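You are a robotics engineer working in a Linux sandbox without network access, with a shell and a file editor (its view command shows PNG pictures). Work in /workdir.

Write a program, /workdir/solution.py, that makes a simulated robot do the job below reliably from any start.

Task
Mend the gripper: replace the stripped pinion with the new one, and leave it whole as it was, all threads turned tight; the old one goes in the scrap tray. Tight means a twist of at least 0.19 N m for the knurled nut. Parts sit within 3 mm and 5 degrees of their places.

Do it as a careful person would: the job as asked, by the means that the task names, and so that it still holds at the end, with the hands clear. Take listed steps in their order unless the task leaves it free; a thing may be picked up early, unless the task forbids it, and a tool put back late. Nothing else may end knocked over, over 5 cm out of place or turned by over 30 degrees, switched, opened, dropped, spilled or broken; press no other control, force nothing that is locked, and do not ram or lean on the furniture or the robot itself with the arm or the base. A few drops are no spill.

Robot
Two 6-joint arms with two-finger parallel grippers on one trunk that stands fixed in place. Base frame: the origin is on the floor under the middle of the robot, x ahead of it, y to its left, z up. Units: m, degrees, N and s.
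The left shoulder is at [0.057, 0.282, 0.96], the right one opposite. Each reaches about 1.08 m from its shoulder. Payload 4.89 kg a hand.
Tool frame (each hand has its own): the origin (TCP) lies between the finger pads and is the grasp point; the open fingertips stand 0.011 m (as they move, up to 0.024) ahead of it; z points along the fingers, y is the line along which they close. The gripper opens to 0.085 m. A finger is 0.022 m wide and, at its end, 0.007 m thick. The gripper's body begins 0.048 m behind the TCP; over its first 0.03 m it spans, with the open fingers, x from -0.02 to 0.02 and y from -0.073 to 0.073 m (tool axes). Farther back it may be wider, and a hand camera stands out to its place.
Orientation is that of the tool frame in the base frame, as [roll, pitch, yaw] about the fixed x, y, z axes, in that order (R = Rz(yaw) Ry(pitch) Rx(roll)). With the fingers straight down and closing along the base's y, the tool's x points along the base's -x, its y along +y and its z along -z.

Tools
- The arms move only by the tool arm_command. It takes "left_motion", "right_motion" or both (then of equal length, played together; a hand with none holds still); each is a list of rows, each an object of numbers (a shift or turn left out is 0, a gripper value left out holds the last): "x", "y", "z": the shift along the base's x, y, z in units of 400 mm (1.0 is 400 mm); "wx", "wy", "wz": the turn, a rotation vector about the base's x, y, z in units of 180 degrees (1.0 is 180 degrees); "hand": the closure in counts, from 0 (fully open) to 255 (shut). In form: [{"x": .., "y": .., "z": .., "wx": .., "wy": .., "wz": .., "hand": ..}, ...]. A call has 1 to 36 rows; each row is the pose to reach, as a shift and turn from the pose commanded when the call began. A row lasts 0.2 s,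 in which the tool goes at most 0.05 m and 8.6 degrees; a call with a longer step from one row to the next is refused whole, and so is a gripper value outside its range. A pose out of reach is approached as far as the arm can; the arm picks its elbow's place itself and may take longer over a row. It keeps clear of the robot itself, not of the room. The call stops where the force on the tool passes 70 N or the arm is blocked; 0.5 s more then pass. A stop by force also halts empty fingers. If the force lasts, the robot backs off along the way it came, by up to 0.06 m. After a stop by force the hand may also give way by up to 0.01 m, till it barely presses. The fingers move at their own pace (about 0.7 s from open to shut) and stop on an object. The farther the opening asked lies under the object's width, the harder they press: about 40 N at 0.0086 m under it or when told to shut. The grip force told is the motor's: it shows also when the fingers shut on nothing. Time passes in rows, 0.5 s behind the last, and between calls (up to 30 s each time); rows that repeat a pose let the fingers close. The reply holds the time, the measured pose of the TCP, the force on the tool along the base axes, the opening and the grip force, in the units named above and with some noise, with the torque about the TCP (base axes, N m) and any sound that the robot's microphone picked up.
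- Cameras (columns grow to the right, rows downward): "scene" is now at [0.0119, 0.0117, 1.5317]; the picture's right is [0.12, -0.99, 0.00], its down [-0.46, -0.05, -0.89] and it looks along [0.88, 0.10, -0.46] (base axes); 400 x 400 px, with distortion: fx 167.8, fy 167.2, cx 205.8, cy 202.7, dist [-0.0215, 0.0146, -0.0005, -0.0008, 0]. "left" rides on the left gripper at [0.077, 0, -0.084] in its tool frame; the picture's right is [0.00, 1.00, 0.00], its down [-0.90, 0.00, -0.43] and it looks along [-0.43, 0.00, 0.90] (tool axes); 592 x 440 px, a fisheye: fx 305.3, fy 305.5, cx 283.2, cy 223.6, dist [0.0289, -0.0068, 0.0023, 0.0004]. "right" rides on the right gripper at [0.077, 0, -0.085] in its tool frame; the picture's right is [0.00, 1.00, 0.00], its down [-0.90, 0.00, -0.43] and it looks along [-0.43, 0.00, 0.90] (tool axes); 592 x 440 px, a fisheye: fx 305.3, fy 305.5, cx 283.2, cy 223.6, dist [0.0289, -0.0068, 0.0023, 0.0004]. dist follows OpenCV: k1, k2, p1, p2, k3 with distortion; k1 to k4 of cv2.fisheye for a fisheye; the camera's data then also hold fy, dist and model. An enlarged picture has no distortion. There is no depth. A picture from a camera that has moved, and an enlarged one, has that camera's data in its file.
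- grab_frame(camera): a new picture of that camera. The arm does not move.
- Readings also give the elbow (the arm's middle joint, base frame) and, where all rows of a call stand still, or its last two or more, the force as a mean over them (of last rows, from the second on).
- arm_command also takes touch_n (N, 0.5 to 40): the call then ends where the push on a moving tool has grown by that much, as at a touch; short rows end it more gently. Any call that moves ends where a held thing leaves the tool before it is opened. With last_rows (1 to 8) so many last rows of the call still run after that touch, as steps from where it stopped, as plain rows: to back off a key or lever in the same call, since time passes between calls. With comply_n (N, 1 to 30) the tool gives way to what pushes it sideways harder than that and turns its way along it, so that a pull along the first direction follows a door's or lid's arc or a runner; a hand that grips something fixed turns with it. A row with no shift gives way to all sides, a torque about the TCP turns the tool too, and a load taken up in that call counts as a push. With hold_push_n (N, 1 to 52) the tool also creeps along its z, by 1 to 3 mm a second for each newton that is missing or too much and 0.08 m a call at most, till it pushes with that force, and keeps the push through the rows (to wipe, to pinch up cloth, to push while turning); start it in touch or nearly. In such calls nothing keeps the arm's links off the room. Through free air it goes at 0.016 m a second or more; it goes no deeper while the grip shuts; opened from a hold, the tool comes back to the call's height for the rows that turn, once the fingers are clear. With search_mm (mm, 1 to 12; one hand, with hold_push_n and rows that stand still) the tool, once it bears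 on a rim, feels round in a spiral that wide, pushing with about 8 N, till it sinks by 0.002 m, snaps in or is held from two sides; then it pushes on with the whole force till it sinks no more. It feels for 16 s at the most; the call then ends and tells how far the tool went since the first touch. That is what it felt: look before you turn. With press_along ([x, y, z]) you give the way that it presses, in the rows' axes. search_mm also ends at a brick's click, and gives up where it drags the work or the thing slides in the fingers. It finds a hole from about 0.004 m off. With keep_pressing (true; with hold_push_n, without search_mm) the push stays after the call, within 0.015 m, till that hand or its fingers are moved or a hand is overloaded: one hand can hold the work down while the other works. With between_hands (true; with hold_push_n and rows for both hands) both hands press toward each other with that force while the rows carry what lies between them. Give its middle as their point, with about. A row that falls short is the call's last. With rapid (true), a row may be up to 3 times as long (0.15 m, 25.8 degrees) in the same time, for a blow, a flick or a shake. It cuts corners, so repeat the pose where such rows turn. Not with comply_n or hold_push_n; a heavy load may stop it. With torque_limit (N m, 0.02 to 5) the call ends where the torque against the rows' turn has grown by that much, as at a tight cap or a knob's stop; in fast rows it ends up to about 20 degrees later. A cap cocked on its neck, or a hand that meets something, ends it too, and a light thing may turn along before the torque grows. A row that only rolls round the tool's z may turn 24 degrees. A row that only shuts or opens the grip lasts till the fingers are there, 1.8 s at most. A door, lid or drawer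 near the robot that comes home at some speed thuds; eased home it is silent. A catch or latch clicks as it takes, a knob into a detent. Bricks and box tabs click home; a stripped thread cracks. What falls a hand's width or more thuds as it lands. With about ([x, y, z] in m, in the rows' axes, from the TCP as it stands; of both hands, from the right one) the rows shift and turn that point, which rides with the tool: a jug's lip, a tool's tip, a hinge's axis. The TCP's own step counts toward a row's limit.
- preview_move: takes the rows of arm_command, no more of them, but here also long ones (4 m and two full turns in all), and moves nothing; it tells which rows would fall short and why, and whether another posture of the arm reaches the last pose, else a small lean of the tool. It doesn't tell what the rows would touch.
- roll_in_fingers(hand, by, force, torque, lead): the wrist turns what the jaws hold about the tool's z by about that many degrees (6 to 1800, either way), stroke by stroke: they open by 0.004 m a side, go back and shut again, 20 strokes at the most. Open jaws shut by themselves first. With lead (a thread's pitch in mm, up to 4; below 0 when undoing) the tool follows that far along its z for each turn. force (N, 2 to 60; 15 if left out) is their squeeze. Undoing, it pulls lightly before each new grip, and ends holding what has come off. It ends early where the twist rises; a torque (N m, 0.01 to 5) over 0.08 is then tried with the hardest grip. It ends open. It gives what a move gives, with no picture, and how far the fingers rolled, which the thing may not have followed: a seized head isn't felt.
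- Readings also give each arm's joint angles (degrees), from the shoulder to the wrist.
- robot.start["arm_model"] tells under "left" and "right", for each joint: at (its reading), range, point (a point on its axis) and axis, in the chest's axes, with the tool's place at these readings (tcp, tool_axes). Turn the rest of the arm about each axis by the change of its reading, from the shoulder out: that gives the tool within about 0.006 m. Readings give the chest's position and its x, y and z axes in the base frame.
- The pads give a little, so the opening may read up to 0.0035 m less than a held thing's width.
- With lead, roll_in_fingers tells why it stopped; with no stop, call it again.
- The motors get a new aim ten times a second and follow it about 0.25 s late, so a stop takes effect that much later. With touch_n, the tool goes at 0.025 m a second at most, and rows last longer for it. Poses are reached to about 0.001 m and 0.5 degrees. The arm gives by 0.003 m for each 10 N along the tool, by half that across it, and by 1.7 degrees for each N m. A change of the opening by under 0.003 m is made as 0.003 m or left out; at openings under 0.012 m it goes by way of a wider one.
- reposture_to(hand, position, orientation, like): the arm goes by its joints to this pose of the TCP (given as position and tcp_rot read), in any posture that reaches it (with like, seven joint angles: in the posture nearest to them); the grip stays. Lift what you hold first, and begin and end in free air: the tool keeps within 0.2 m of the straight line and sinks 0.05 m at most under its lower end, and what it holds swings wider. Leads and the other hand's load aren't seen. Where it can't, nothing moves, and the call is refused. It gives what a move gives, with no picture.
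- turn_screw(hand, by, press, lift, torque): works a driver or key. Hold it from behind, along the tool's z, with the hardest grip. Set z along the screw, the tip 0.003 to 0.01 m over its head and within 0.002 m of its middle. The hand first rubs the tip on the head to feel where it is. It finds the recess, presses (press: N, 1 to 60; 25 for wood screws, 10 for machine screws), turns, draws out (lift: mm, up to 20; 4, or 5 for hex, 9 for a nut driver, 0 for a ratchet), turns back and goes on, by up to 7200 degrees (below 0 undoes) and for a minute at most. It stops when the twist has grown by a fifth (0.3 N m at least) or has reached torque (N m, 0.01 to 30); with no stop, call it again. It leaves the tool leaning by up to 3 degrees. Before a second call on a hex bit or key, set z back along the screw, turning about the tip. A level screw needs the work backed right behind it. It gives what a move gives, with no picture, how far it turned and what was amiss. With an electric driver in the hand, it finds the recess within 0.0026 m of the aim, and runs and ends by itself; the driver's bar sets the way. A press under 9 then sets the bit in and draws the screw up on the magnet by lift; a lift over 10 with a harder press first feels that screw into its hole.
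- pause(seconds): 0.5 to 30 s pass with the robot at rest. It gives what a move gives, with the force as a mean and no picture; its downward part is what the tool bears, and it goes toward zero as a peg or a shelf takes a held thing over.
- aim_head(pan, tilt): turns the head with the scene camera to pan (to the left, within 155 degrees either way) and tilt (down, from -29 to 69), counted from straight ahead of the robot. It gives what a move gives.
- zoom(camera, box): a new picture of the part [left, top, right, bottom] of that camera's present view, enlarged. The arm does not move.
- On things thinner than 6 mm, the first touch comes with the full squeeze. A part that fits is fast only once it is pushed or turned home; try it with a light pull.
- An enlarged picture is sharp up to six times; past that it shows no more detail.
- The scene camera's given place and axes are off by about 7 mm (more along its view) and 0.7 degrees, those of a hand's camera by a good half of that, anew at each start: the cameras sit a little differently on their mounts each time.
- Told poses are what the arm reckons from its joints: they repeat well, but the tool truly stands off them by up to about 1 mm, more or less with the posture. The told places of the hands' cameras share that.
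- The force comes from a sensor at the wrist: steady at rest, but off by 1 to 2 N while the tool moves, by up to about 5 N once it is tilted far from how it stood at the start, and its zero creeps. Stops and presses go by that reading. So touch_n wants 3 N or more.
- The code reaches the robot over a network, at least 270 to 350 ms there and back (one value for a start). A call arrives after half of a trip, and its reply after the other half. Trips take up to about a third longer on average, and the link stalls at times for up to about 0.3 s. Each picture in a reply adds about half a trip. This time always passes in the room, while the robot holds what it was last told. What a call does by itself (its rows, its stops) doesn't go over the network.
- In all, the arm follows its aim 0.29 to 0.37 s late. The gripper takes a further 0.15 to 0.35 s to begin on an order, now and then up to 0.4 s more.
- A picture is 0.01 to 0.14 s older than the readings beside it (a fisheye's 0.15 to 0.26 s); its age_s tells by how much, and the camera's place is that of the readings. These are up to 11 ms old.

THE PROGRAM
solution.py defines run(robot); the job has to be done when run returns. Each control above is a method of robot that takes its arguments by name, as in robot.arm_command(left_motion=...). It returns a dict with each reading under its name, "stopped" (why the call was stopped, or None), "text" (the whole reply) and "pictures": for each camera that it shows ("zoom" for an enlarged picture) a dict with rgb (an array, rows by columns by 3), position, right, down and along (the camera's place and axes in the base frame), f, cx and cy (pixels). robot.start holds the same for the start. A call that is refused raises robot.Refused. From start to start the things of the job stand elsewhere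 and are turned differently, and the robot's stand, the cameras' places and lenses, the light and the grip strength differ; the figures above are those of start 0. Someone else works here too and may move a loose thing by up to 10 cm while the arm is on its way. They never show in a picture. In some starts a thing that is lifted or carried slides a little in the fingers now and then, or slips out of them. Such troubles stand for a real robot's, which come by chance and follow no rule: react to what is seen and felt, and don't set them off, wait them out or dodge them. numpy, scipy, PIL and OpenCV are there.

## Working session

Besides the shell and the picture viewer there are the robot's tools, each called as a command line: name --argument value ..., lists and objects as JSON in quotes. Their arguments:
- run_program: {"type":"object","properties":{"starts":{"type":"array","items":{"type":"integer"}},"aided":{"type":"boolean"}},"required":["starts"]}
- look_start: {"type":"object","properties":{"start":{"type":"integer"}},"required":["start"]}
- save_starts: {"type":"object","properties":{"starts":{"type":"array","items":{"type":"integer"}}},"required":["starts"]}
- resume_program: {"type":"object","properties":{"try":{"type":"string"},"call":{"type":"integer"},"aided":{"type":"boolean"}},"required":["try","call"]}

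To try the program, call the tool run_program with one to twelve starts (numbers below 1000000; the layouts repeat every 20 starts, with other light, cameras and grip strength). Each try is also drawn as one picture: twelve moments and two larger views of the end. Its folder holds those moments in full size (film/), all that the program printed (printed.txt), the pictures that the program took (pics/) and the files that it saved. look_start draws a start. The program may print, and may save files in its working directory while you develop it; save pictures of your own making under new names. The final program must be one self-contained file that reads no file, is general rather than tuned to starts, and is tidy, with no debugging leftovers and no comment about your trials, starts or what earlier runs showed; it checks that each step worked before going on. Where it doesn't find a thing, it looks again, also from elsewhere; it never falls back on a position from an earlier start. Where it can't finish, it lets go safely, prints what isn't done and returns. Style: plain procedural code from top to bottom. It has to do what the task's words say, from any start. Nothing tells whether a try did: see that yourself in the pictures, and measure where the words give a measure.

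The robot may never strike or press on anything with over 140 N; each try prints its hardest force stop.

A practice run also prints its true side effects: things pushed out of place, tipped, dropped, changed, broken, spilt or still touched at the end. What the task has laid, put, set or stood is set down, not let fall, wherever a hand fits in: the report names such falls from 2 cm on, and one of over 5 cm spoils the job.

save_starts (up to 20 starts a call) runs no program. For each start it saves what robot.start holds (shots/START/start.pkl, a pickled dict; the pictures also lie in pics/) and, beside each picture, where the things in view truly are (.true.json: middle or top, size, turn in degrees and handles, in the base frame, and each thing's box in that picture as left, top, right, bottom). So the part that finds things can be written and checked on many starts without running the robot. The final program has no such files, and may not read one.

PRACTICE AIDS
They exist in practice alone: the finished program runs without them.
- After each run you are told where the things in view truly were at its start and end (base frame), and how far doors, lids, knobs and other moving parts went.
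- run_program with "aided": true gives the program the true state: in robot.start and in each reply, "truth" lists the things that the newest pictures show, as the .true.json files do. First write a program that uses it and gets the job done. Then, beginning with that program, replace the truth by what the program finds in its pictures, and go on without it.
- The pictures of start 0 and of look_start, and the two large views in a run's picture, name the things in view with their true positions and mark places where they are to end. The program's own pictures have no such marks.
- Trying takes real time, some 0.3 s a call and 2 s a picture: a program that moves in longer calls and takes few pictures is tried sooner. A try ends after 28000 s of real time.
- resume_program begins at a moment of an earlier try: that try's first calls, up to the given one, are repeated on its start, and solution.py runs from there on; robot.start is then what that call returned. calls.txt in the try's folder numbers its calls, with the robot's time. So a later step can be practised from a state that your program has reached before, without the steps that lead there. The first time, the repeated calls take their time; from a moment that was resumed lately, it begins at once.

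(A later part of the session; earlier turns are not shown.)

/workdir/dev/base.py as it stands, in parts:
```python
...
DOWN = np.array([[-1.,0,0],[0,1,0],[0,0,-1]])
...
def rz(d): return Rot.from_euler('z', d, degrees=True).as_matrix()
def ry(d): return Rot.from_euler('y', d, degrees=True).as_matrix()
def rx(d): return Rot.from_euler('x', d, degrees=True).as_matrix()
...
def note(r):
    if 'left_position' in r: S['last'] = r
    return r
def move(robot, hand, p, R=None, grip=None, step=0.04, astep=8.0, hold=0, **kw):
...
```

View /workdir/runs/003_start1/film.png

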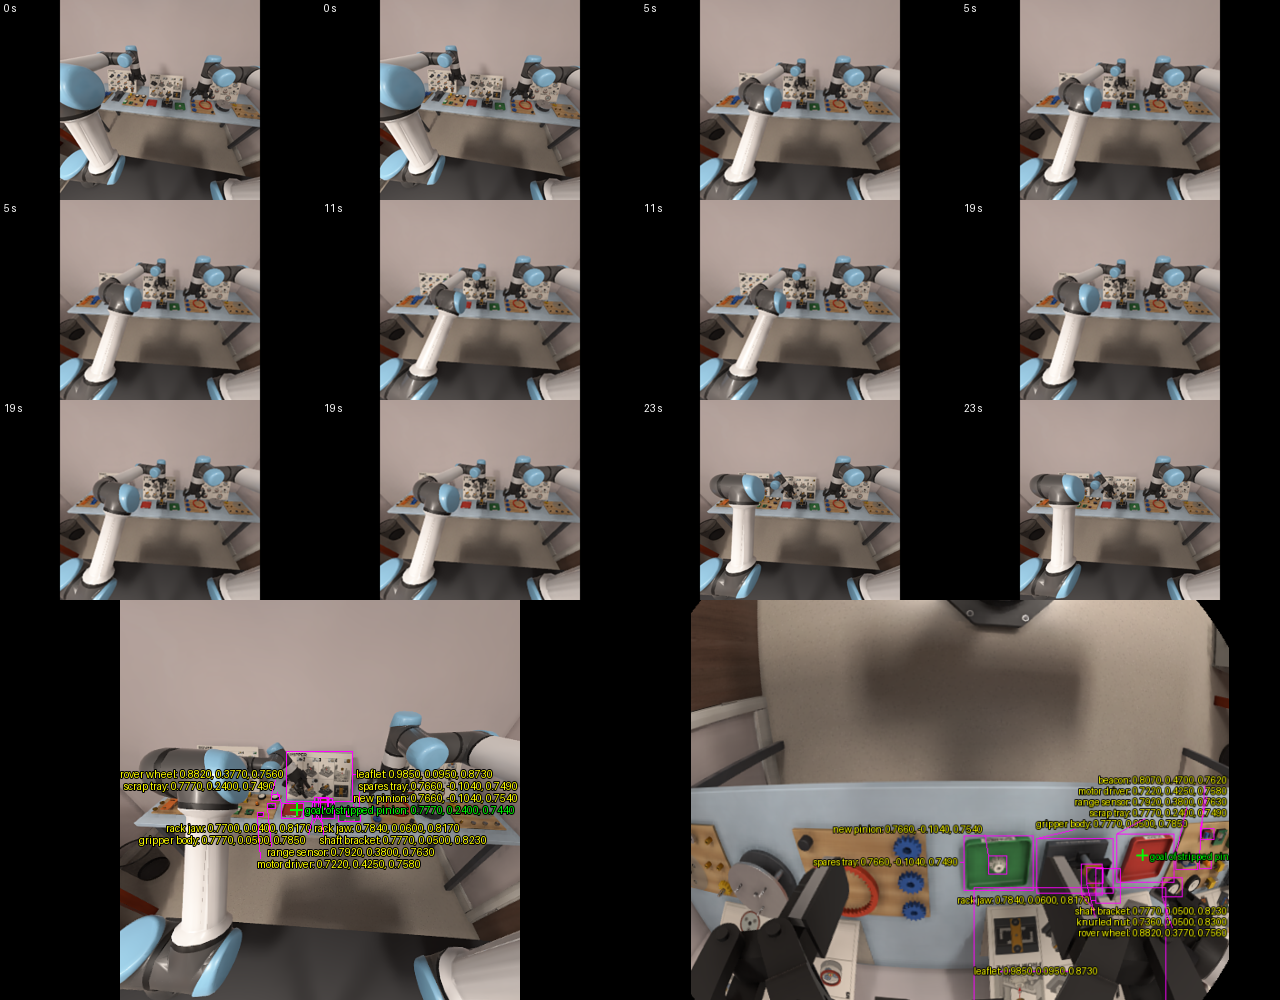

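View /workdir/runs/003_start1/pics/002_zoom.png

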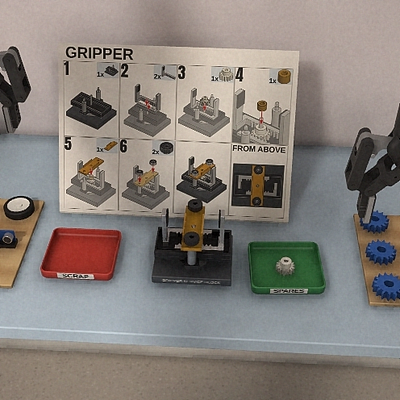

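View /workdir/runs/003_start1/pics/005_left.png

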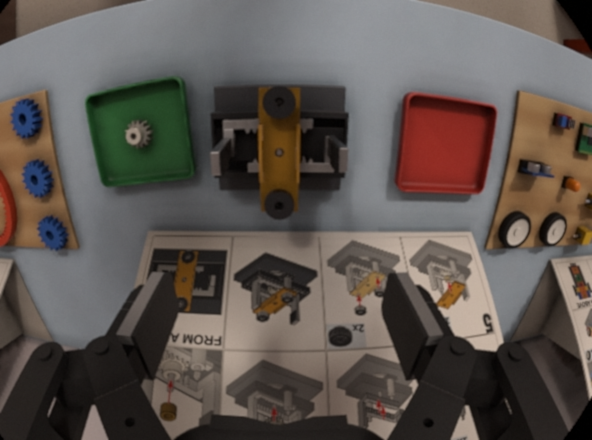

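View /workdir/runs/003_start1/pics/006_zoom.png

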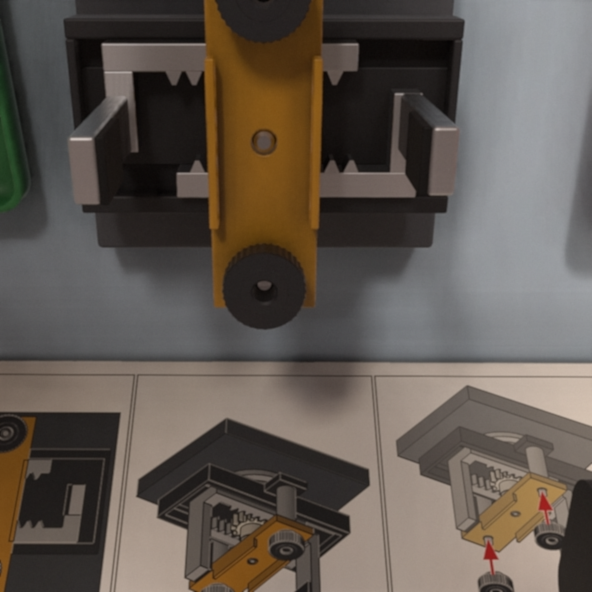

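View /workdir/runs/003_start1/pics/011_zoom.png

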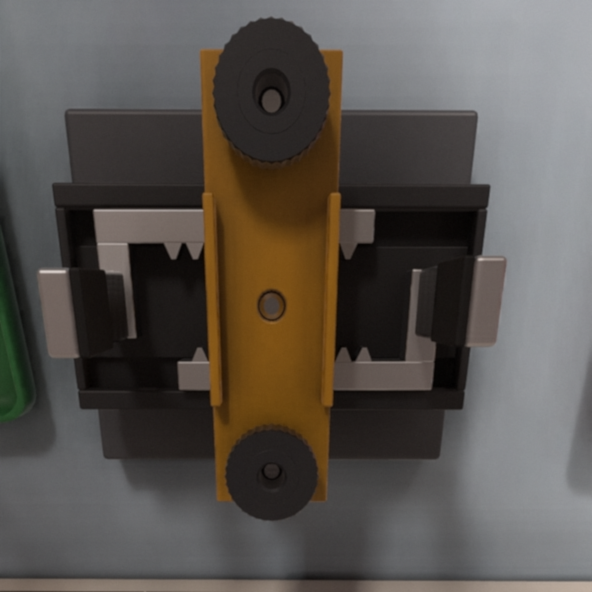

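View /workdir/runs/003_start1/pics/014_zoom.png

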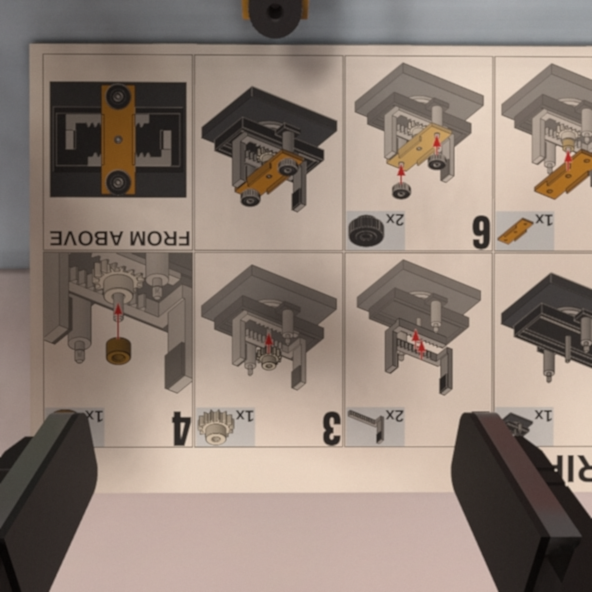

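View /workdir/runs/003_start1/pics/018_zoom.png

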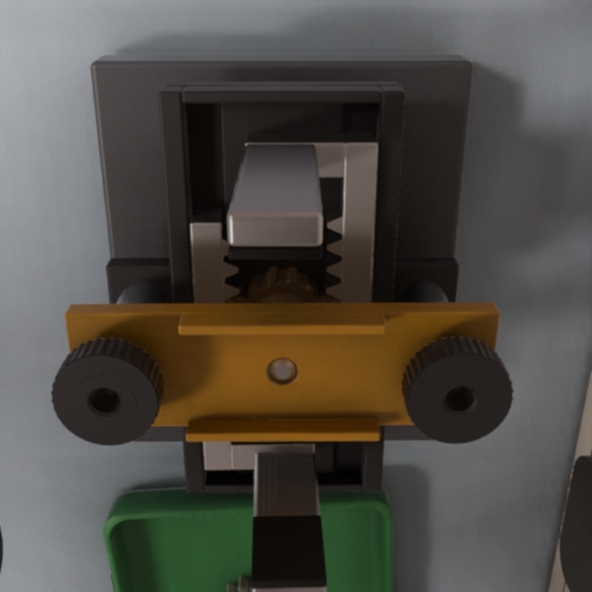

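View /workdir/runs/003_start1/pics/020_zoom.png

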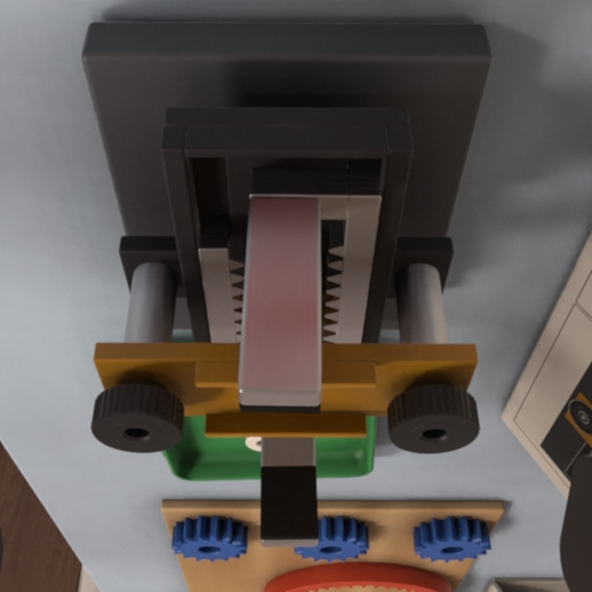

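```bash
cd /workdir; cat > dev/e2.py <<'E'
def run(robot):
    note(robot.start)
    r = robot.aim_head(pan=4, tilt=42)
    r = robot.zoom(camera='scene', box=[185,190,225,230])
    r = move(robot,'left',[0.80,0.06,1.05],ry(-35)@DOWN)
    for b in ([150,180,250,280],[225,180,325,280],[300,180,400,280],[370,180,470,280],[150,80,250,180],[300,80,400,180],[370,80,470,180]):
        r = robot.zoom(camera='left', box=b)
    r = move(robot,'left',[0.70,0.25,1.05],DOWN)
    r = move(robot,'right',[0.766,-0.104,1.0],DOWN)
    r = move(robot,'right',[0.766,-0.104,0.80],DOWN, grip=100)
    r = robot.grab_frame(camera='right')
    r = robot.zoom(camera='right', box=[233,150,333,250])
    r = move(robot,'right',[0.766,-0.104,0.88],DOWN, grip=0)
    r = move(robot,'right',[0.83,-0.104,0.82],DOWN)
    r = robot.zoom(camera='right', box=[233,50,333,150])
    r = move(robot,'right',[0.766,-0.104,1.0],DOWN)
    r = move(robot,'right',[0.60,0.0,1.0],DOWN)
    r = move(robot,'left',[0.60,0.25,1.05],rz(-90)@DOWN)
    r = move(robot,'left',[0.60,0.18,1.04],rx(-60)@rz(-90)@DOWN); print(r['text'])
    r = robot.grab_frame(camera='left')
    r = move(robot,'right',[0.60,0.0,1.0],rz(90)@DOWN)
    for g in (0,100,150,200,255):
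        r = move(robot,'right',[0.60,0.0,1.0],rz(90)@DOWN, grip=g, hold=4); print(g, r['right_grip_width'], r['right_position'])
        r = robot.zoom(camera='left', box=[183,100,383,300])
        r = robot.grab_frame(camera='right')
E
cat dev/base.py dev/e2.py > solution.py
cat > dev/mont.py <<'E'
import sys, cv2, numpy as np
out=sys.argv[1]; cols=int(sys.argv[2]); w=int(sys.argv[3]); fs=sys.argv[4:]
ims=[]
for f in fs:
    im=cv2.imread(f); h=int(im.shape[0]*w/im.shape[1]); im=cv2.resize(im,(w,h),interpolation=cv2.INTER_AREA if w<im.shape[1] else cv2.INTER_CUBIC)
    cv2.putText(im,'/'.join(f.split('/')[-3::2])[-34:] if f.count('/')>1 else f,(3,14),0,0.42,(0,255,255),1); ims.append(im)
H=max(i.shape[0] for i in ims)
ims=[np.pad(i,((0,H-i.shape[0]),(0,0),(0,0))) for i in ims]
while len(ims)%cols: ims.append(np.zeros_like(ims[0]))
cv2.imwrite(out,np.vstack([np.hstack(ims[i:i+cols]) for i in range(0,len(ims),cols)]))
E
```

```text
(no output)
```

run_program --starts '[1]' --aided true

```text
start 1: the program ran to its end; ended at 50 s after 39 calls; force stops 0; side effects: none; picture: runs/004_start1/film.png
truly, at the start (base frame, m): rack jaw middle [0.784, 0.06, 0.817], turned -90.0 degrees; rack jaw middle [0.77, 0.04, 0.817], turned 90.0 degrees; new pinion middle [0.766, -0.104, 0.754], turned -86.0 degrees; shaft bracket middle [0.777, 0.05, 0.823], turned -90.0 degrees; knurled nut middle [0.736, 0.05, 0.83], turned -90.0 degrees; knurled nut middle [0.818, 0.05, 0.83], turned -90.0 degrees; stripped pinion middle [0.777, 0.049, 0.795], turned 0.0 degrees; grip scrap top [0.777, 0.24, 0.744], turned -90.0 degrees; motor driver middle [0.722, 0.425, 0.758], turned -90.0 degrees; range sensor middle [0.792, 0.38, 0.763], turned -90.0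 degrees; scrap tray middle [0.777, 0.24, 0.749], turned -90.0 degrees; control board middle [0.737, 0.495, 0.758], turned -90.0 degrees; planet gear middle [0.727, -0.267, 0.755], turned -90.0 degrees; beacon middle [0.807, 0.47, 0.762], turned -90.0 degrees; rover wheel middle [0.882, 0.377, 0.756], turned -90.0 degrees; module board middle [0.807, 0.47, 0.744], turned -90.0 degrees
truly, at the end (base frame, m): rack jaw middle [0.784, 0.06, 0.817], turned -90.0 degrees; rack jaw middle [0.77, 0.04, 0.817], turned 90.0 degrees; new pinion middle [0.766, -0.104, 0.754], turned -86.0 degrees; shaft bracket middle [0.777, 0.05, 0.823], turned -90.0 degrees; knurled nut middle [0.736, 0.05, 0.83], turned -90.0 degrees; knurled nut middle [0.818, 0.05, 0.83], turned -90.0 degrees; stripped pinion middle [0.777, 0.049, 0.795], turned 0.0 degrees; grip scrap top [0.777, 0.24, 0.744], turned -90.0 degrees; gripper body middle [0.777, 0.05, 0.785], turned -90.0 degrees; spares tray middle [0.766, -0.104, 0.749], turned -86.0 degrees; scrap tray middle [0.777, 0.24, 0.749], turned -90.0 degrees; planet gear middle [0.727, -0.267, 0.755], turned -90.0 degrees; range sensor middle [0.792, 0.38, 0.763], turned -90.0 degrees; motor driver middle [0.722, 0.425, 0.758], turned -90.0 degrees; planet gear middle [0.807, -0.267, 0.755], turned -90.0 degrees; leaflet middle [0.985, 0.095, 0.873], turned -90.0 degrees
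clock: 30.1
left_position: [0.5996, 0.1799, 1.0404]
left_tcp_rot: [-180.0, 59.7, 90.4]
left_wrist_force: [0.3, 1.4, -0.7]
left_torque: [-0.14, 0.03, -0.04]
left_grip_width: 0.0851
left_gripper_force: 0.1
left_joint angles: [-11.1, 11.0, 0.0, 107.2, 100.6, 31.9, -110.5]
left_elbow: [0.1411, 0.429, 1.3771]
right_position: [0.6006, 0.0005, 1.0008]
right_tcp_rot: [179.9, 0.0, 180.0]
right_wrist_force: [-0.5, -0.3, -0.2]
right_torque: [0.06, -0.1, -0.03]
right_grip_width: 0.0851
right_gripper_force: 0.2
right_joint angles: [26.6, 26.8, 0.0, 77.5, 104.3, 90.0, 26.5]
right_elbow: [0.228, -0.3281, 1.3391]
left joints allow a turn about the tool's z of: [60.0, -280.0]
chest position: [-0.0, -0.0001, 0.96]
chest axes: [[1.0, 0.0, 0.0], [0.0, 1.0, 0.0], [0.0, 0.0, 1.0]]
head pan, tilt: [3.9, 42.0]
0 0.0851 [0.6, -0.0003, 0.9998]
100 0.0525 [0.5998, 0.0007, 0.9998]
150 0.0352 [0.5999, -0.0003, 0.9997]
200 0.0179 [0.6001, -0.0002, 1.0012]
255 0.0 [0.5999, -0.0003, 0.9999]
```

```bash
cd /workdir; ls runs/004_start1/pics/*.png; P=runs/004_start1/pics; Z=($P/*_zoom.png); python3 dev/mont.py /tmp/a.png 4 400 ${Z[@]:0:8}; python3 dev/mont.py /tmp/b.png 3 500 $(ls $P/*_right.png | sed -n 2p) ${Z[@]:8:2} $(ls $P/*_left.png | sed -n 2p); python3 dev/mont.py /tmp/c.png 3 500 ${Z[@]:10:5}; python3 dev/mont.py /tmp/d.png 3 500 $(ls $P/*_right.png | tail -5)
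```

```text
runs/004_start1/pics/000_left.png
runs/004_start1/pics/000_right.png
runs/004_start1/pics/000_scene.png
runs/004_start1/pics/002_zoom.png
runs/004_start1/pics/004_zoom.png
runs/004_start1/pics/005_zoom.png
runs/004_start1/pics/007_zoom.png
runs/004_start1/pics/008_zoom.png
runs/004_start1/pics/009_zoom.png
runs/004_start1/pics/010_zoom.png
runs/004_start1/pics/011_zoom.png
runs/004_start1/pics/016_right.png
runs/004_start1/pics/018_zoom.png
runs/004_start1/pics/021_zoom.png
runs/004_start1/pics/028_left.png
runs/004_start1/pics/032_zoom.png
runs/004_start1/pics/033_right.png
runs/004_start1/pics/036_zoom.png
runs/004_start1/pics/037_right.png
runs/004_start1/pics/039_zoom.png
runs/004_start1/pics/040_right.png
runs/004_start1/pics/043_zoom.png
runs/004_start1/pics/044_right.png
runs/004_start1/pics/046_zoom.png
runs/004_start1/pics/047_right.png
```

View /tmp/a.png

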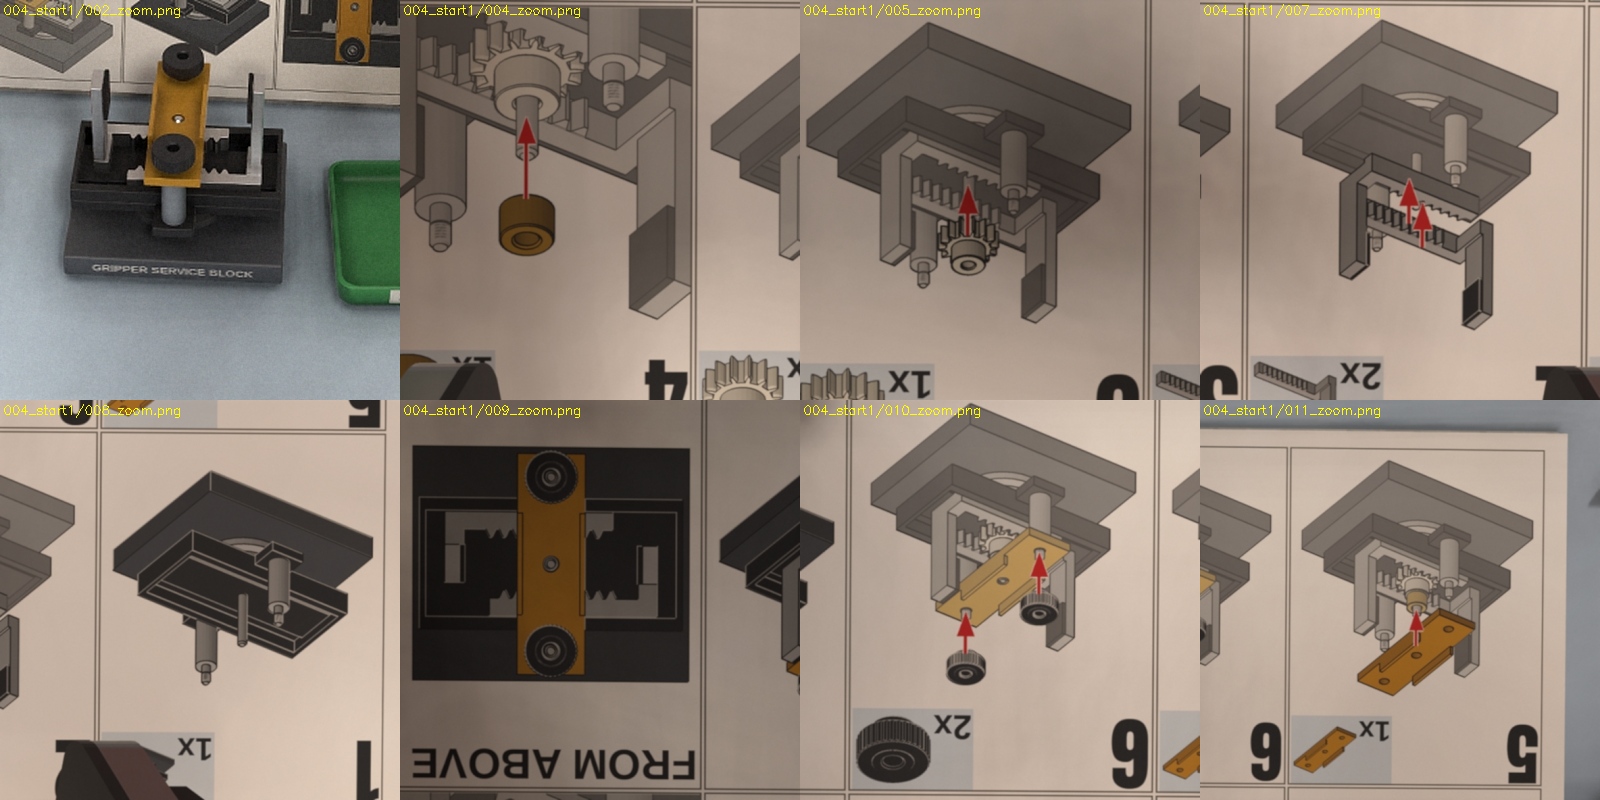

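View /tmp/b.png

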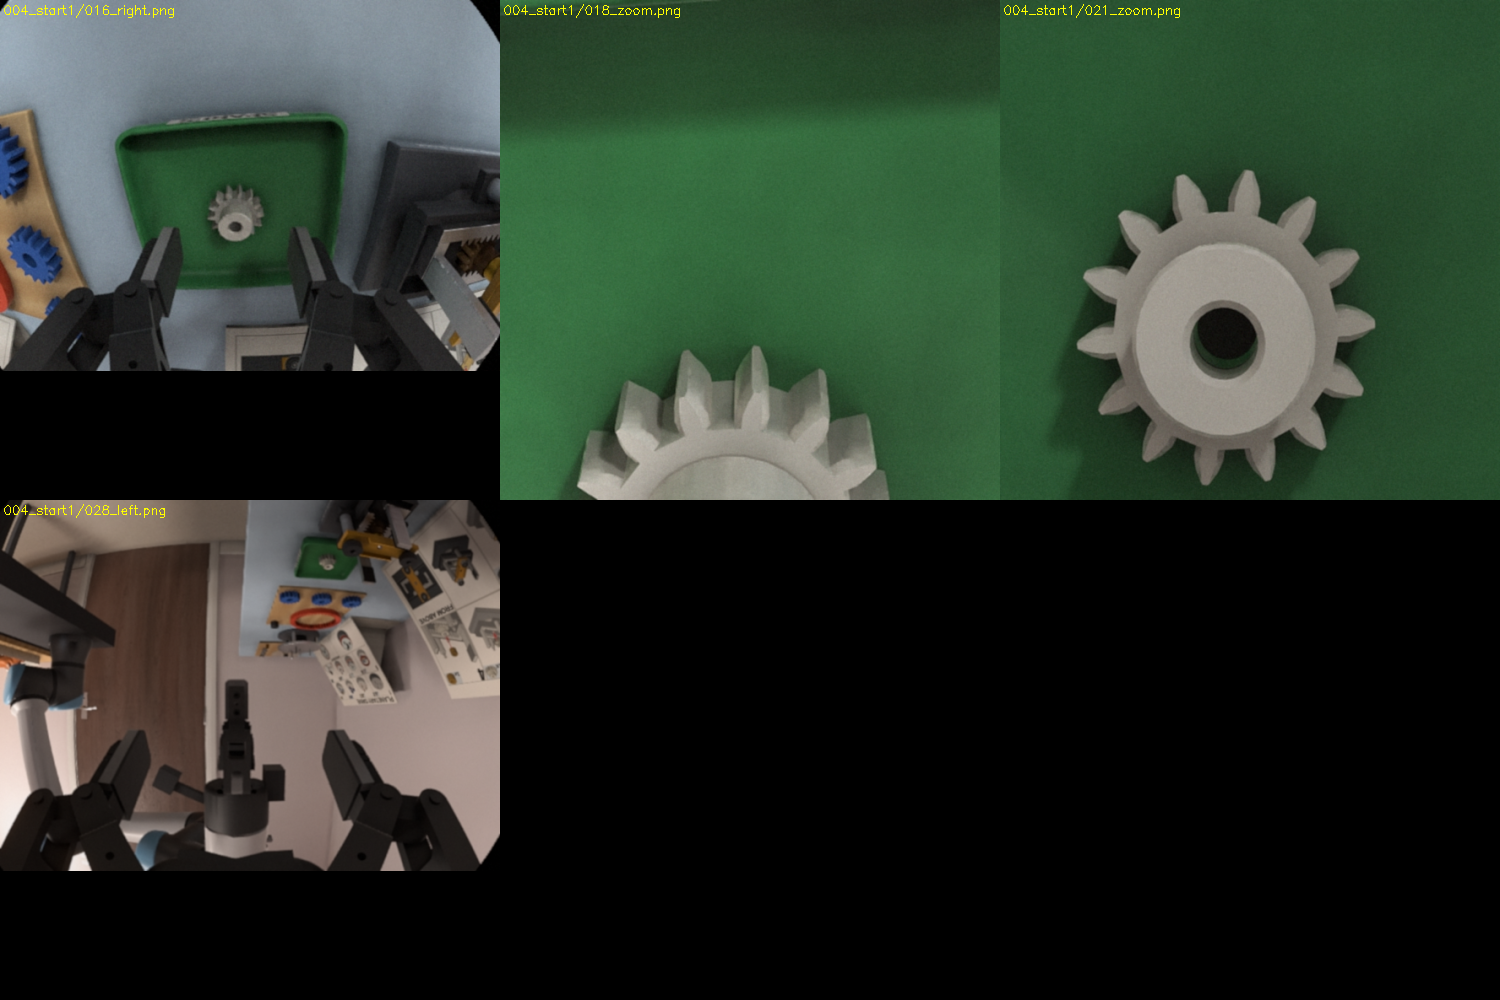

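View /tmp/c.png

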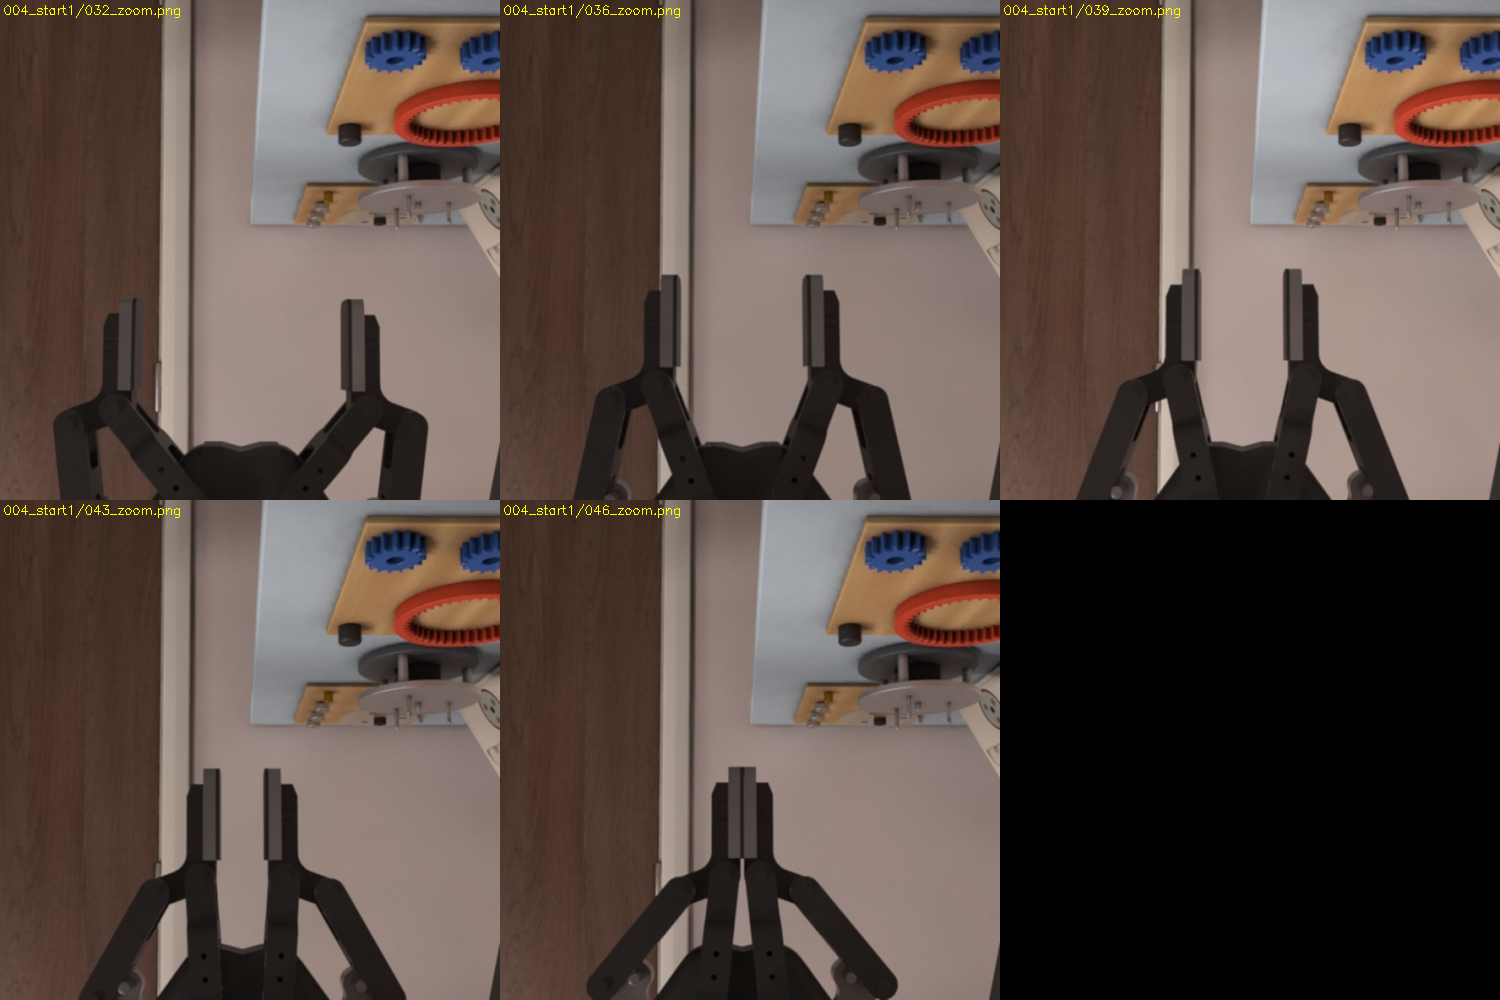

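View /tmp/d.png

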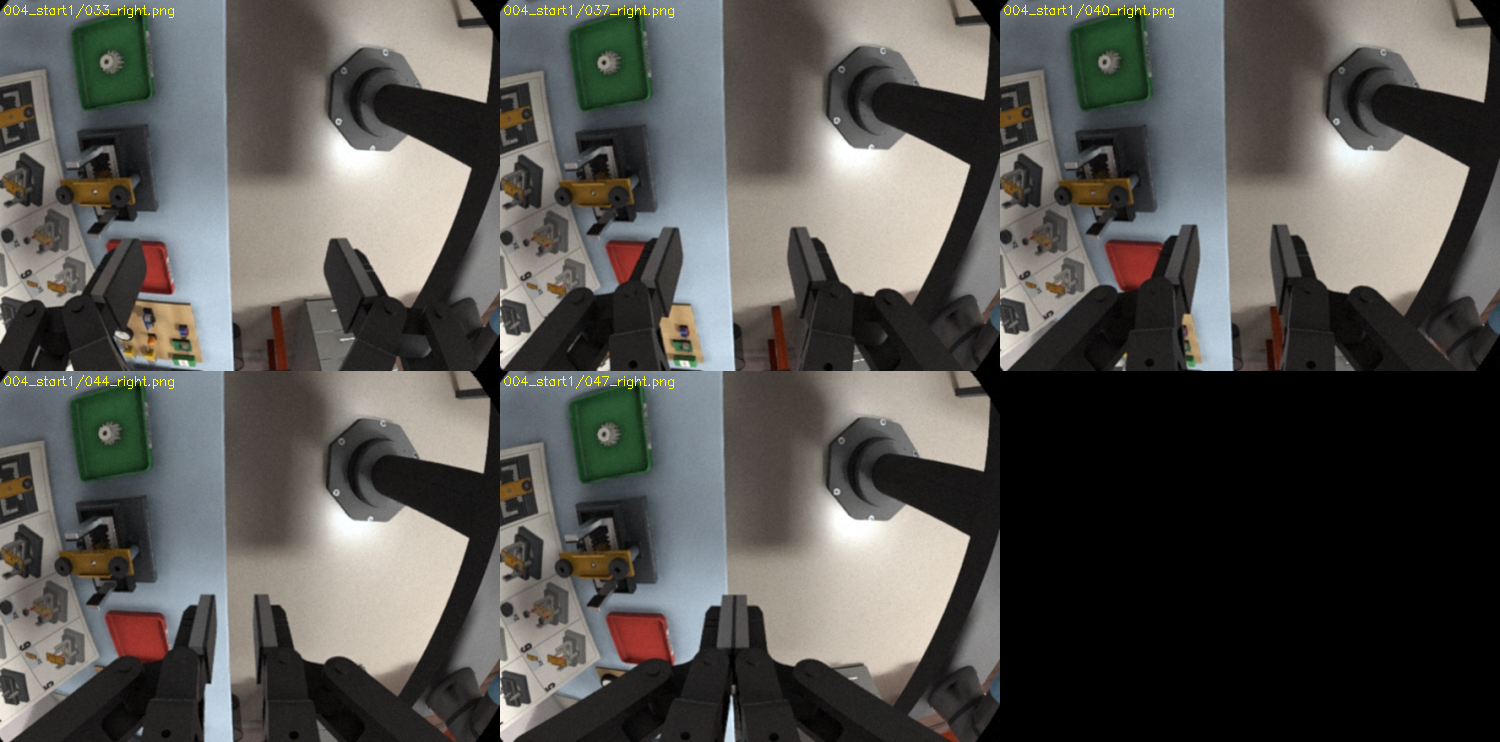

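```bash
cd /workdir; cat >> dev/base.py <<'E'
def brief(r, hand):
    skip = ('chest','head','left_','right_','clock','left joints','right joints')
    extra = [l for l in r['text'].split('\n') if not l.startswith(skip)]
    return f"t={r.get('clock')} p={r.get(hand+'_position')} r={r.get(hand+'_tcp_rot')} F={r.get(hand+'_wrist_force')} T={r.get(hand+'_torque')} w={r.get(hand+'_grip_width')} g={r.get(hand+'_gripper_force')} j={r.get(hand+'_joint angles')} stop={r['stopped']} {extra}"
def truth(r, *names):
    t = r.get('truth') or []
    if isinstance(t, dict): t = t.get('things', t)
    return [(x['name'], x.get('centre'), x.get('yaw'), x.get('tilt'), x.get('size')) for x in t if any(n in x['name'] for n in names)]
E
cat > dev/e3.py <<'E'
def run(robot):
    import time
    note(robot.start)
    print(type(robot.start['truth']), str(robot.start['truth'])[:300])
    H='left'
    r = move(robot,H,[0.736,0.05,0.93],DOWN,grip=140); print(brief(r,H))
    r = move(robot,H,[0.736,0.05,0.855],DOWN,step=0.015,hold=2); print(brief(r,H))
    r = robot.zoom(camera=H, box=[208,210,358,360]); print(truth(r,'nut'))
    for k in range(6):
        r = note(robot.roll_in_fingers(hand=H, by=-360, force=40, lead=-1.0)); print(brief(r,H))
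        if k==0: print(r['text'], r.keys())
        z = robot.zoom(camera=H, box=[208,210,358,360]); print(truth(z,'nut'))
        if r[H+'_grip_width']<0.027: break
    r = move(robot,H,[0.736,0.05,0.90],None,step=0.01,hold=2); print(brief(r,H))
    z = robot.zoom(camera=H, box=[183,150,383,350]); print(truth(z,'nut'))
E
cat dev/base.py dev/e3.py > solution.py
```

```text
(no output)
```

run_program --starts '[1]' --aided true

```text
start 1: the program ran to its end; ended at 273 s after 17 calls; force stops 0; side effects: none; picture: runs/005_start1/film.png
truly, at the start (base frame, m): rack jaw middle [0.784, 0.06, 0.817], turned -90.0 degrees; rack jaw middle [0.77, 0.04, 0.817], turned 90.0 degrees; new pinion middle [0.766, -0.104, 0.754], turned -86.0 degrees; shaft bracket middle [0.777, 0.05, 0.823], turned -90.0 degrees; knurled nut middle [0.736, 0.05, 0.83], turned -90.0 degrees; knurled nut middle [0.818, 0.05, 0.83], turned -90.0 degrees; stripped pinion middle [0.777, 0.049, 0.795], turned 0.0 degrees; grip scrap top [0.777, 0.24, 0.744], turned -90.0 degrees; motor driver middle [0.722, 0.425, 0.758], turned -90.0 degrees; range sensor middle [0.792, 0.38, 0.763], turned -90.0 degrees; scrap tray middle [0.777, 0.24, 0.749], turned -90.0 degrees; control board middle [0.737, 0.495, 0.758], turned -90.0 degrees; planet gear middle [0.727, -0.267, 0.755], turned -90.0 degrees; beacon middle [0.807, 0.47, 0.762], turned -90.0 degrees; rover wheel middle [0.882, 0.377, 0.756], turned -90.0 degrees; module board middle [0.807, 0.47, 0.744], turned -90.0 degrees
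truly, at the end (base frame, m): rack jaw middle [0.784, 0.061, 0.817], turned -90.0 degrees; rack jaw middle [0.77, 0.04, 0.817], turned 90.0 degrees; new pinion middle [0.766, -0.104, 0.754], turned -86.0 degrees; shaft bracket middle [0.777, 0.05, 0.823], turned -90.0 degrees; knurled nut middle [0.736, 0.05, 0.836], turned -94.0 degrees; knurled nut middle [0.818, 0.05, 0.83], turned -90.0 degrees; stripped pinion middle [0.777, 0.049, 0.795], turned 0.0 degrees; grip scrap top [0.777, 0.24, 0.744], turned -90.0 degrees; gripper body middle [0.777, 0.05, 0.785], turned -90.0 degrees; spares tray middle [0.766, -0.104, 0.749], turned -86.0 degrees; scrap tray middle [0.777, 0.24, 0.749], turned -90.0 degrees; leaflet middle [0.985, 0.095, 0.873], turned -90.0 degrees; planet gear middle [0.727, -0.267, 0.755], turned -90.0 degrees; planet gear middle [0.807, -0.267, 0.755], turned -90.0 degrees; range sensor middle [0.792, 0.38, 0.763], turned -90.0 degrees; planet gear middle [0.887, -0.267, 0.755], turned -90.0 degrees
n', 'right_tcp_rot', 'right_wrist_force', 'right_mean force', 'right_torque', 'right_grip_width', 'right_gripper_force', 'right_joint angles', 'right_elbow', 'chest position', 'chest axes', 'head pan, tilt', 'fingers rolled', 'strokes', 'truth', 'pictures'])
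[('knurled nut', [0.736, 0.05, 0.831], -90.0, 0, [0.025, 0.025, 0.014]), ('knurled nut', [0.818, 0.05, 0.83], -90.0, 0, [0.025, 0.025, 0.014])]
t=88.0 p=[0.7354, 0.0502, 0.8585] r=[-179.6, 0.1, 179.7] F=[-0.2, -0.2, -0.5] T=[0.01, -0.05, -0.01] w=0.0376 g=0.1 j=[18.6, 44.8, 0.0, 69.5, 114.6, 89.6, 18.3] stop=None ['fingers rolled: -360.0', 'strokes: 4']
[('knurled nut', [0.736, 0.05, 0.832], -91.0, 0, [0.025, 0.025, 0.014]), ('knurled nut', [0.818, 0.05, 0.83], -90.0, 0, [0.025, 0.025, 0.014])]
t=128.2 p=[0.7358, 0.0504, 0.8593] r=[-178.8, 0.3, 179.5] F=[-0.3, 0.0, -0.8] T=[0.0, -0.06, -0.03] w=0.0376 g=0.1 j=[18.3, 44.6, 0.0, 69.9, 115.2, 89.0, 17.8] stop=None ['fingers rolled: -360.0', 'strokes: 4']
[('knurled nut', [0.736, 0.05, 0.833], -91.0, 0, [0.025, 0.025, 0.014]), ('knurled nut', [0.818, 0.05, 0.83], -90.0, 0, [0.025, 0.025, 0.014])]
t=169.8 p=[0.7353, 0.0506, 0.8615] r=[-179.1, 0.4, 179.6] F=[-0.4, -0.3, -0.4] T=[0.05, -0.03, -0.04] w=0.0376 g=0.1 j=[18.5, 44.4, 0.0, 69.9, 115.0, 89.3, 18.1] stop=None ['fingers rolled: -360.0', 'strokes: 4']
[('knurled nut', [0.736, 0.05, 0.834], -91.0, 0, [0.025, 0.025, 0.014]), ('knurled nut', [0.818, 0.05, 0.83], -90.0, 0, [0.025, 0.025, 0.014])]
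t=216.0 p=[0.7366, 0.0504, 0.8625] r=[-178.7, 0.4, 179.5] F=[-0.3, -0.1, 0.1] T=[0.01, -0.04, 0.01] w=0.0376 g=0.1 j=[18.3, 44.4, 0.0, 69.7, 114.9, 88.9, 17.8] stop=None ['fingers rolled: -360.0', 'strokes: 4']
[('knurled nut', [0.736, 0.05, 0.835], -93.0, 0, [0.025, 0.025, 0.014]), ('knurled nut', [0.818, 0.05, 0.83], -90.0, 0, [0.025, 0.025, 0.014])]
t=269.8 p=[0.7354, 0.0504, 0.8637] r=[-178.8, 0.4, 179.3] F=[-0.2, -0.8, -0.1] T=[0.12, -0.04, 0.01] w=0.0368 g=0.0 j=[18.3, 44.2, 0.0, 69.9, 114.9, 89.0, 17.6] stop=None ['fingers rolled: -360.0', 'strokes: 4']
[('knurled nut', [0.736, 0.05, 0.836], -94.0, 0, [0.025, 0.025, 0.014]), ('knurled nut', [0.818, 0.05, 0.83], -90.0, 0, [0.025, 0.025, 0.014])]
t=272.6 p=[0.7359, 0.0506, 0.9002] r=[-178.8, 0.4, 179.3] F=[0.0, -0.1, -0.5] T=[0.02, -0.03, -0.02] w=0.0368 g=0.1 j=[18.3, 42.3, 0.0, 67.6, 110.7, 89.0, 17.6] stop=None []
[('knurled nut', [0.736, 0.05, 0.836], -94.0, 0, [0.025, 0.025, 0.014]), ('knurled nut', [0.818, 0.05, 0.83], -90.0, 0, [0.025, 0.025, 0.014])]
```

```bash
cd /workdir; D=$(ls -d runs/* | tail -1); cat $D/printed.txt; python3 dev/mont.py /tmp/a.png 4 400 $D/pics/*_zoom.png
```

```text
<class 'list'> [{'name': 'rack jaw', 'centre': [0.784, 0.06, 0.817], 'size': [0.079, 0.034, 0.07], 'yaw': -90.0, 'tilt': 1, 'foot_top_z': [0.782, 0.852]}, {'name': 'rack jaw', 'centre': [0.77, 0.04, 0.817], 'size': [0.079, 0.034, 0.07], 'yaw': 90.0, 'tilt': 1, 'foot_top_z': [0.782, 0.852]}, {'name': 'new pinion', 
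t=3.3 p=[0.736, 0.0504, 0.9299] r=[-180.0, 0.0, -180.0] F=[-0.6, -0.4, -0.1] T=[0.06, -0.1, 0.0] w=0.0384 g=0.1 j=[18.6, 41.5, 0.0, 64.3, 105.7, 89.9, 18.6] stop=None []
t=6.6 p=[0.7361, 0.0493, 0.8555] r=[-180.0, 0.0, -180.0] F=[-0.4, 0.0, -0.1] T=[0.02, -0.06, 0.0] w=0.0387 g=0.1 j=[18.7, 45.3, 0.0, 69.0, 114.3, 90.0, 18.7] stop=None []
[('knurled nut', [0.736, 0.05, 0.83], -90.0, 0, [0.025, 0.025, 0.014]), ('knurled nut', [0.818, 0.05, 0.83], -90.0, 0, [0.025, 0.025, 0.014])]
t=47.0 p=[0.7364, 0.0502, 0.857] r=[-179.7, 0.1, 179.8] F=[-0.4, -0.4, -0.2] T=[0.04, -0.05, -0.01] w=0.0376 g=0.1 j=[18.6, 45.1, 0.0, 69.3, 114.5, 89.8, 18.4] stop=None ['fingers rolled: -360.0', 'strokes: 4']
clock: 47.0
left_position: [0.7364, 0.0502, 0.857]
left_tcp_rot: [-179.7, 0.1, 179.8]
left_wrist_force: [-0.4, -0.4, -0.2]
left_mean force: [-0.39, -0.3, -0.2]
left_torque: [0.04, -0.05, -0.01]
left_grip_width: 0.0376
left_gripper_force: 0.1
left_joint angles: [18.6, 45.1, 0.0, 69.3, 114.5, 89.8, 18.4]
left_elbow: [0.3429, 0.3169, 1.2601]
right_position: [0.5252, -0.1968, 1.0783]
right_tcp_rot: [180.0, 0.0, -180.0]
right_wrist_force: [-0.5, -0.5, 0.2]
right_mean force: [-0.56, -0.43, 0.39]
right_torque: [0.05, -0.09, 0.0]
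right_grip_width: 0.0851
right_gripper_force: 0.0
right_joint angles: [10.6, 1.5, 0.0, 98.0, 99.5, 90.0, 10.5]
right_elbow: [0.0701, -0.4109, 1.3849]
chest position: [-0.0, -0.0001, 0.96]
chest axes: [[1.0, 0.0, 0.0], [0.0, 1.0, 0.0], [0.0, 0.0, 1.0]]
head pan, tilt: [8.5, 42.7]
fingers rolled: -360.0
strokes: 4 dict_keys(['stopped', 'text', 'clock', 'left_position', 'left_tcp_rot', 'left_wrist_force', 'left_mean force', 'left_torque', 'left_grip_width', 'left_gripper_force', 'left_joint angles', 'left_elbow', 'right_position', 'right_tcp_rot', 'right_wrist_force', 'right_mean force', 'right_torque', 'right_grip_width', 'right_gripper_force', 'right_joint angles', 'right_elbow', 'chest position', 'chest axes', 'head pan, tilt', 'fingers rolled', 'strokes', 'truth', 'pictures'])
[('knurled nut', [0.736, 0.05, 0.831], -90.0, 0, [0.025, 0.025, 0.014]), ('knurled nut', [0.818, 0.05, 0.83], -90.0, 0, [0.025, 0.025, 0.014])]
t=88.0 p=[0.7354, 0.0502, 0.8585] r=[-179.6, 0.1, 179.7] F=[-0.2, -0.2, -0.5] T=[0.01, -0.05, -0.01] w=0.0376 g=0.1 j=[18.6, 44.8, 0.0, 69.5, 114.6, 89.6, 18.3] stop=None ['fingers rolled: -360.0', 'strokes: 4']
[('knurled nut', [0.736, 0.05, 0.832], -91.0, 0, [0.025, 0.025, 0.014]), ('knurled nut', [0.818, 0.05, 0.83], -90.0, 0, [0.025, 0.025, 0.014])]
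t=128.2 p=[0.7358, 0.0504, 0.8593] r=[-178.8, 0.3, 179.5] F=[-0.3, 0.0, -0.8] T=[0.0, -0.06, -0.03] w=0.0376 g=0.1 j=[18.3, 44.6, 0.0, 69.9, 115.2, 89.0, 17.8] stop=None ['fingers rolled: -360.0', 'strokes: 4']
[('knurled nut', [0.736, 0.05, 0.833], -91.0, 0, [0.025, 0.025, 0.014]), ('knurled nut', [0.818, 0.05, 0.83], -90.0, 0, [0.025, 0.025, 0.014])]
t=169.8 p=[0.7353, 0.0506, 0.8615] r=[-179.1, 0.4, 179.6] F=[-0.4, -0.3, -0.4] T=[0.05, -0.03, -0.04] w=0.0376 g=0.1 j=[18.5, 44.4, 0.0, 69.9, 115.0, 89.3, 18.1] stop=None ['fingers rolled: -360.0', 'strokes: 4']
[('knurled nut', [0.736, 0.05, 0.834], -91.0, 0, [0.025, 0.025, 0.014]), ('knurled nut', [0.818, 0.05, 0.83], -90.0, 0, [0.025, 0.025, 0.014])]
t=216.0 p=[0.7366, 0.0504, 0.8625] r=[-178.7, 0.4, 179.5] F=[-0.3, -0.1, 0.1] T=[0.01, -0.04, 0.01] w=0.0376 g=0.1 j=[18.3, 44.4, 0.0, 69.7, 114.9, 88.9, 17.8] stop=None ['fingers rolled: -360.0', 'strokes: 4']
[('knurled nut', [0.736, 0.05, 0.835], -93.0, 0, [0.025, 0.025, 0.014]), ('knurled nut', [0.818, 0.05, 0.83], -90.0, 0, [0.025, 0.025, 0.014])]
t=269.8 p=[0.7354, 0.0504, 0.8637] r=[-178.8, 0.4, 179.3] F=[-0.2, -0.8, -0.1] T=[0.12, -0.04, 0.01] w=0.0368 g=0.0 j=[18.3, 44.2, 0.0, 69.9, 114.9, 89.0, 17.6] stop=None ['fingers rolled: -360.0', 'strokes: 4']
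[('knurled nut', [0.736, 0.05, 0.836], -94.0, 0, [0.025, 0.025, 0.014]), ('knurled nut', [0.818, 0.05, 0.83], -90.0, 0, [0.025, 0.025, 0.014])]
t=272.6 p=[0.7359, 0.0506, 0.9002] r=[-178.8, 0.4, 179.3] F=[0.0, -0.1, -0.5] T=[0.02, -0.03, -0.02] w=0.0368 g=0.1 j=[18.3, 42.3, 0.0, 67.6, 110.7, 89.0, 17.6] stop=None []
[('knurled nut', [0.736, 0.05, 0.836], -94.0, 0, [0.025, 0.025, 0.014]), ('knurled nut', [0.818, 0.05, 0.83], -90.0, 0, [0.025, 0.025, 0.014])]
```

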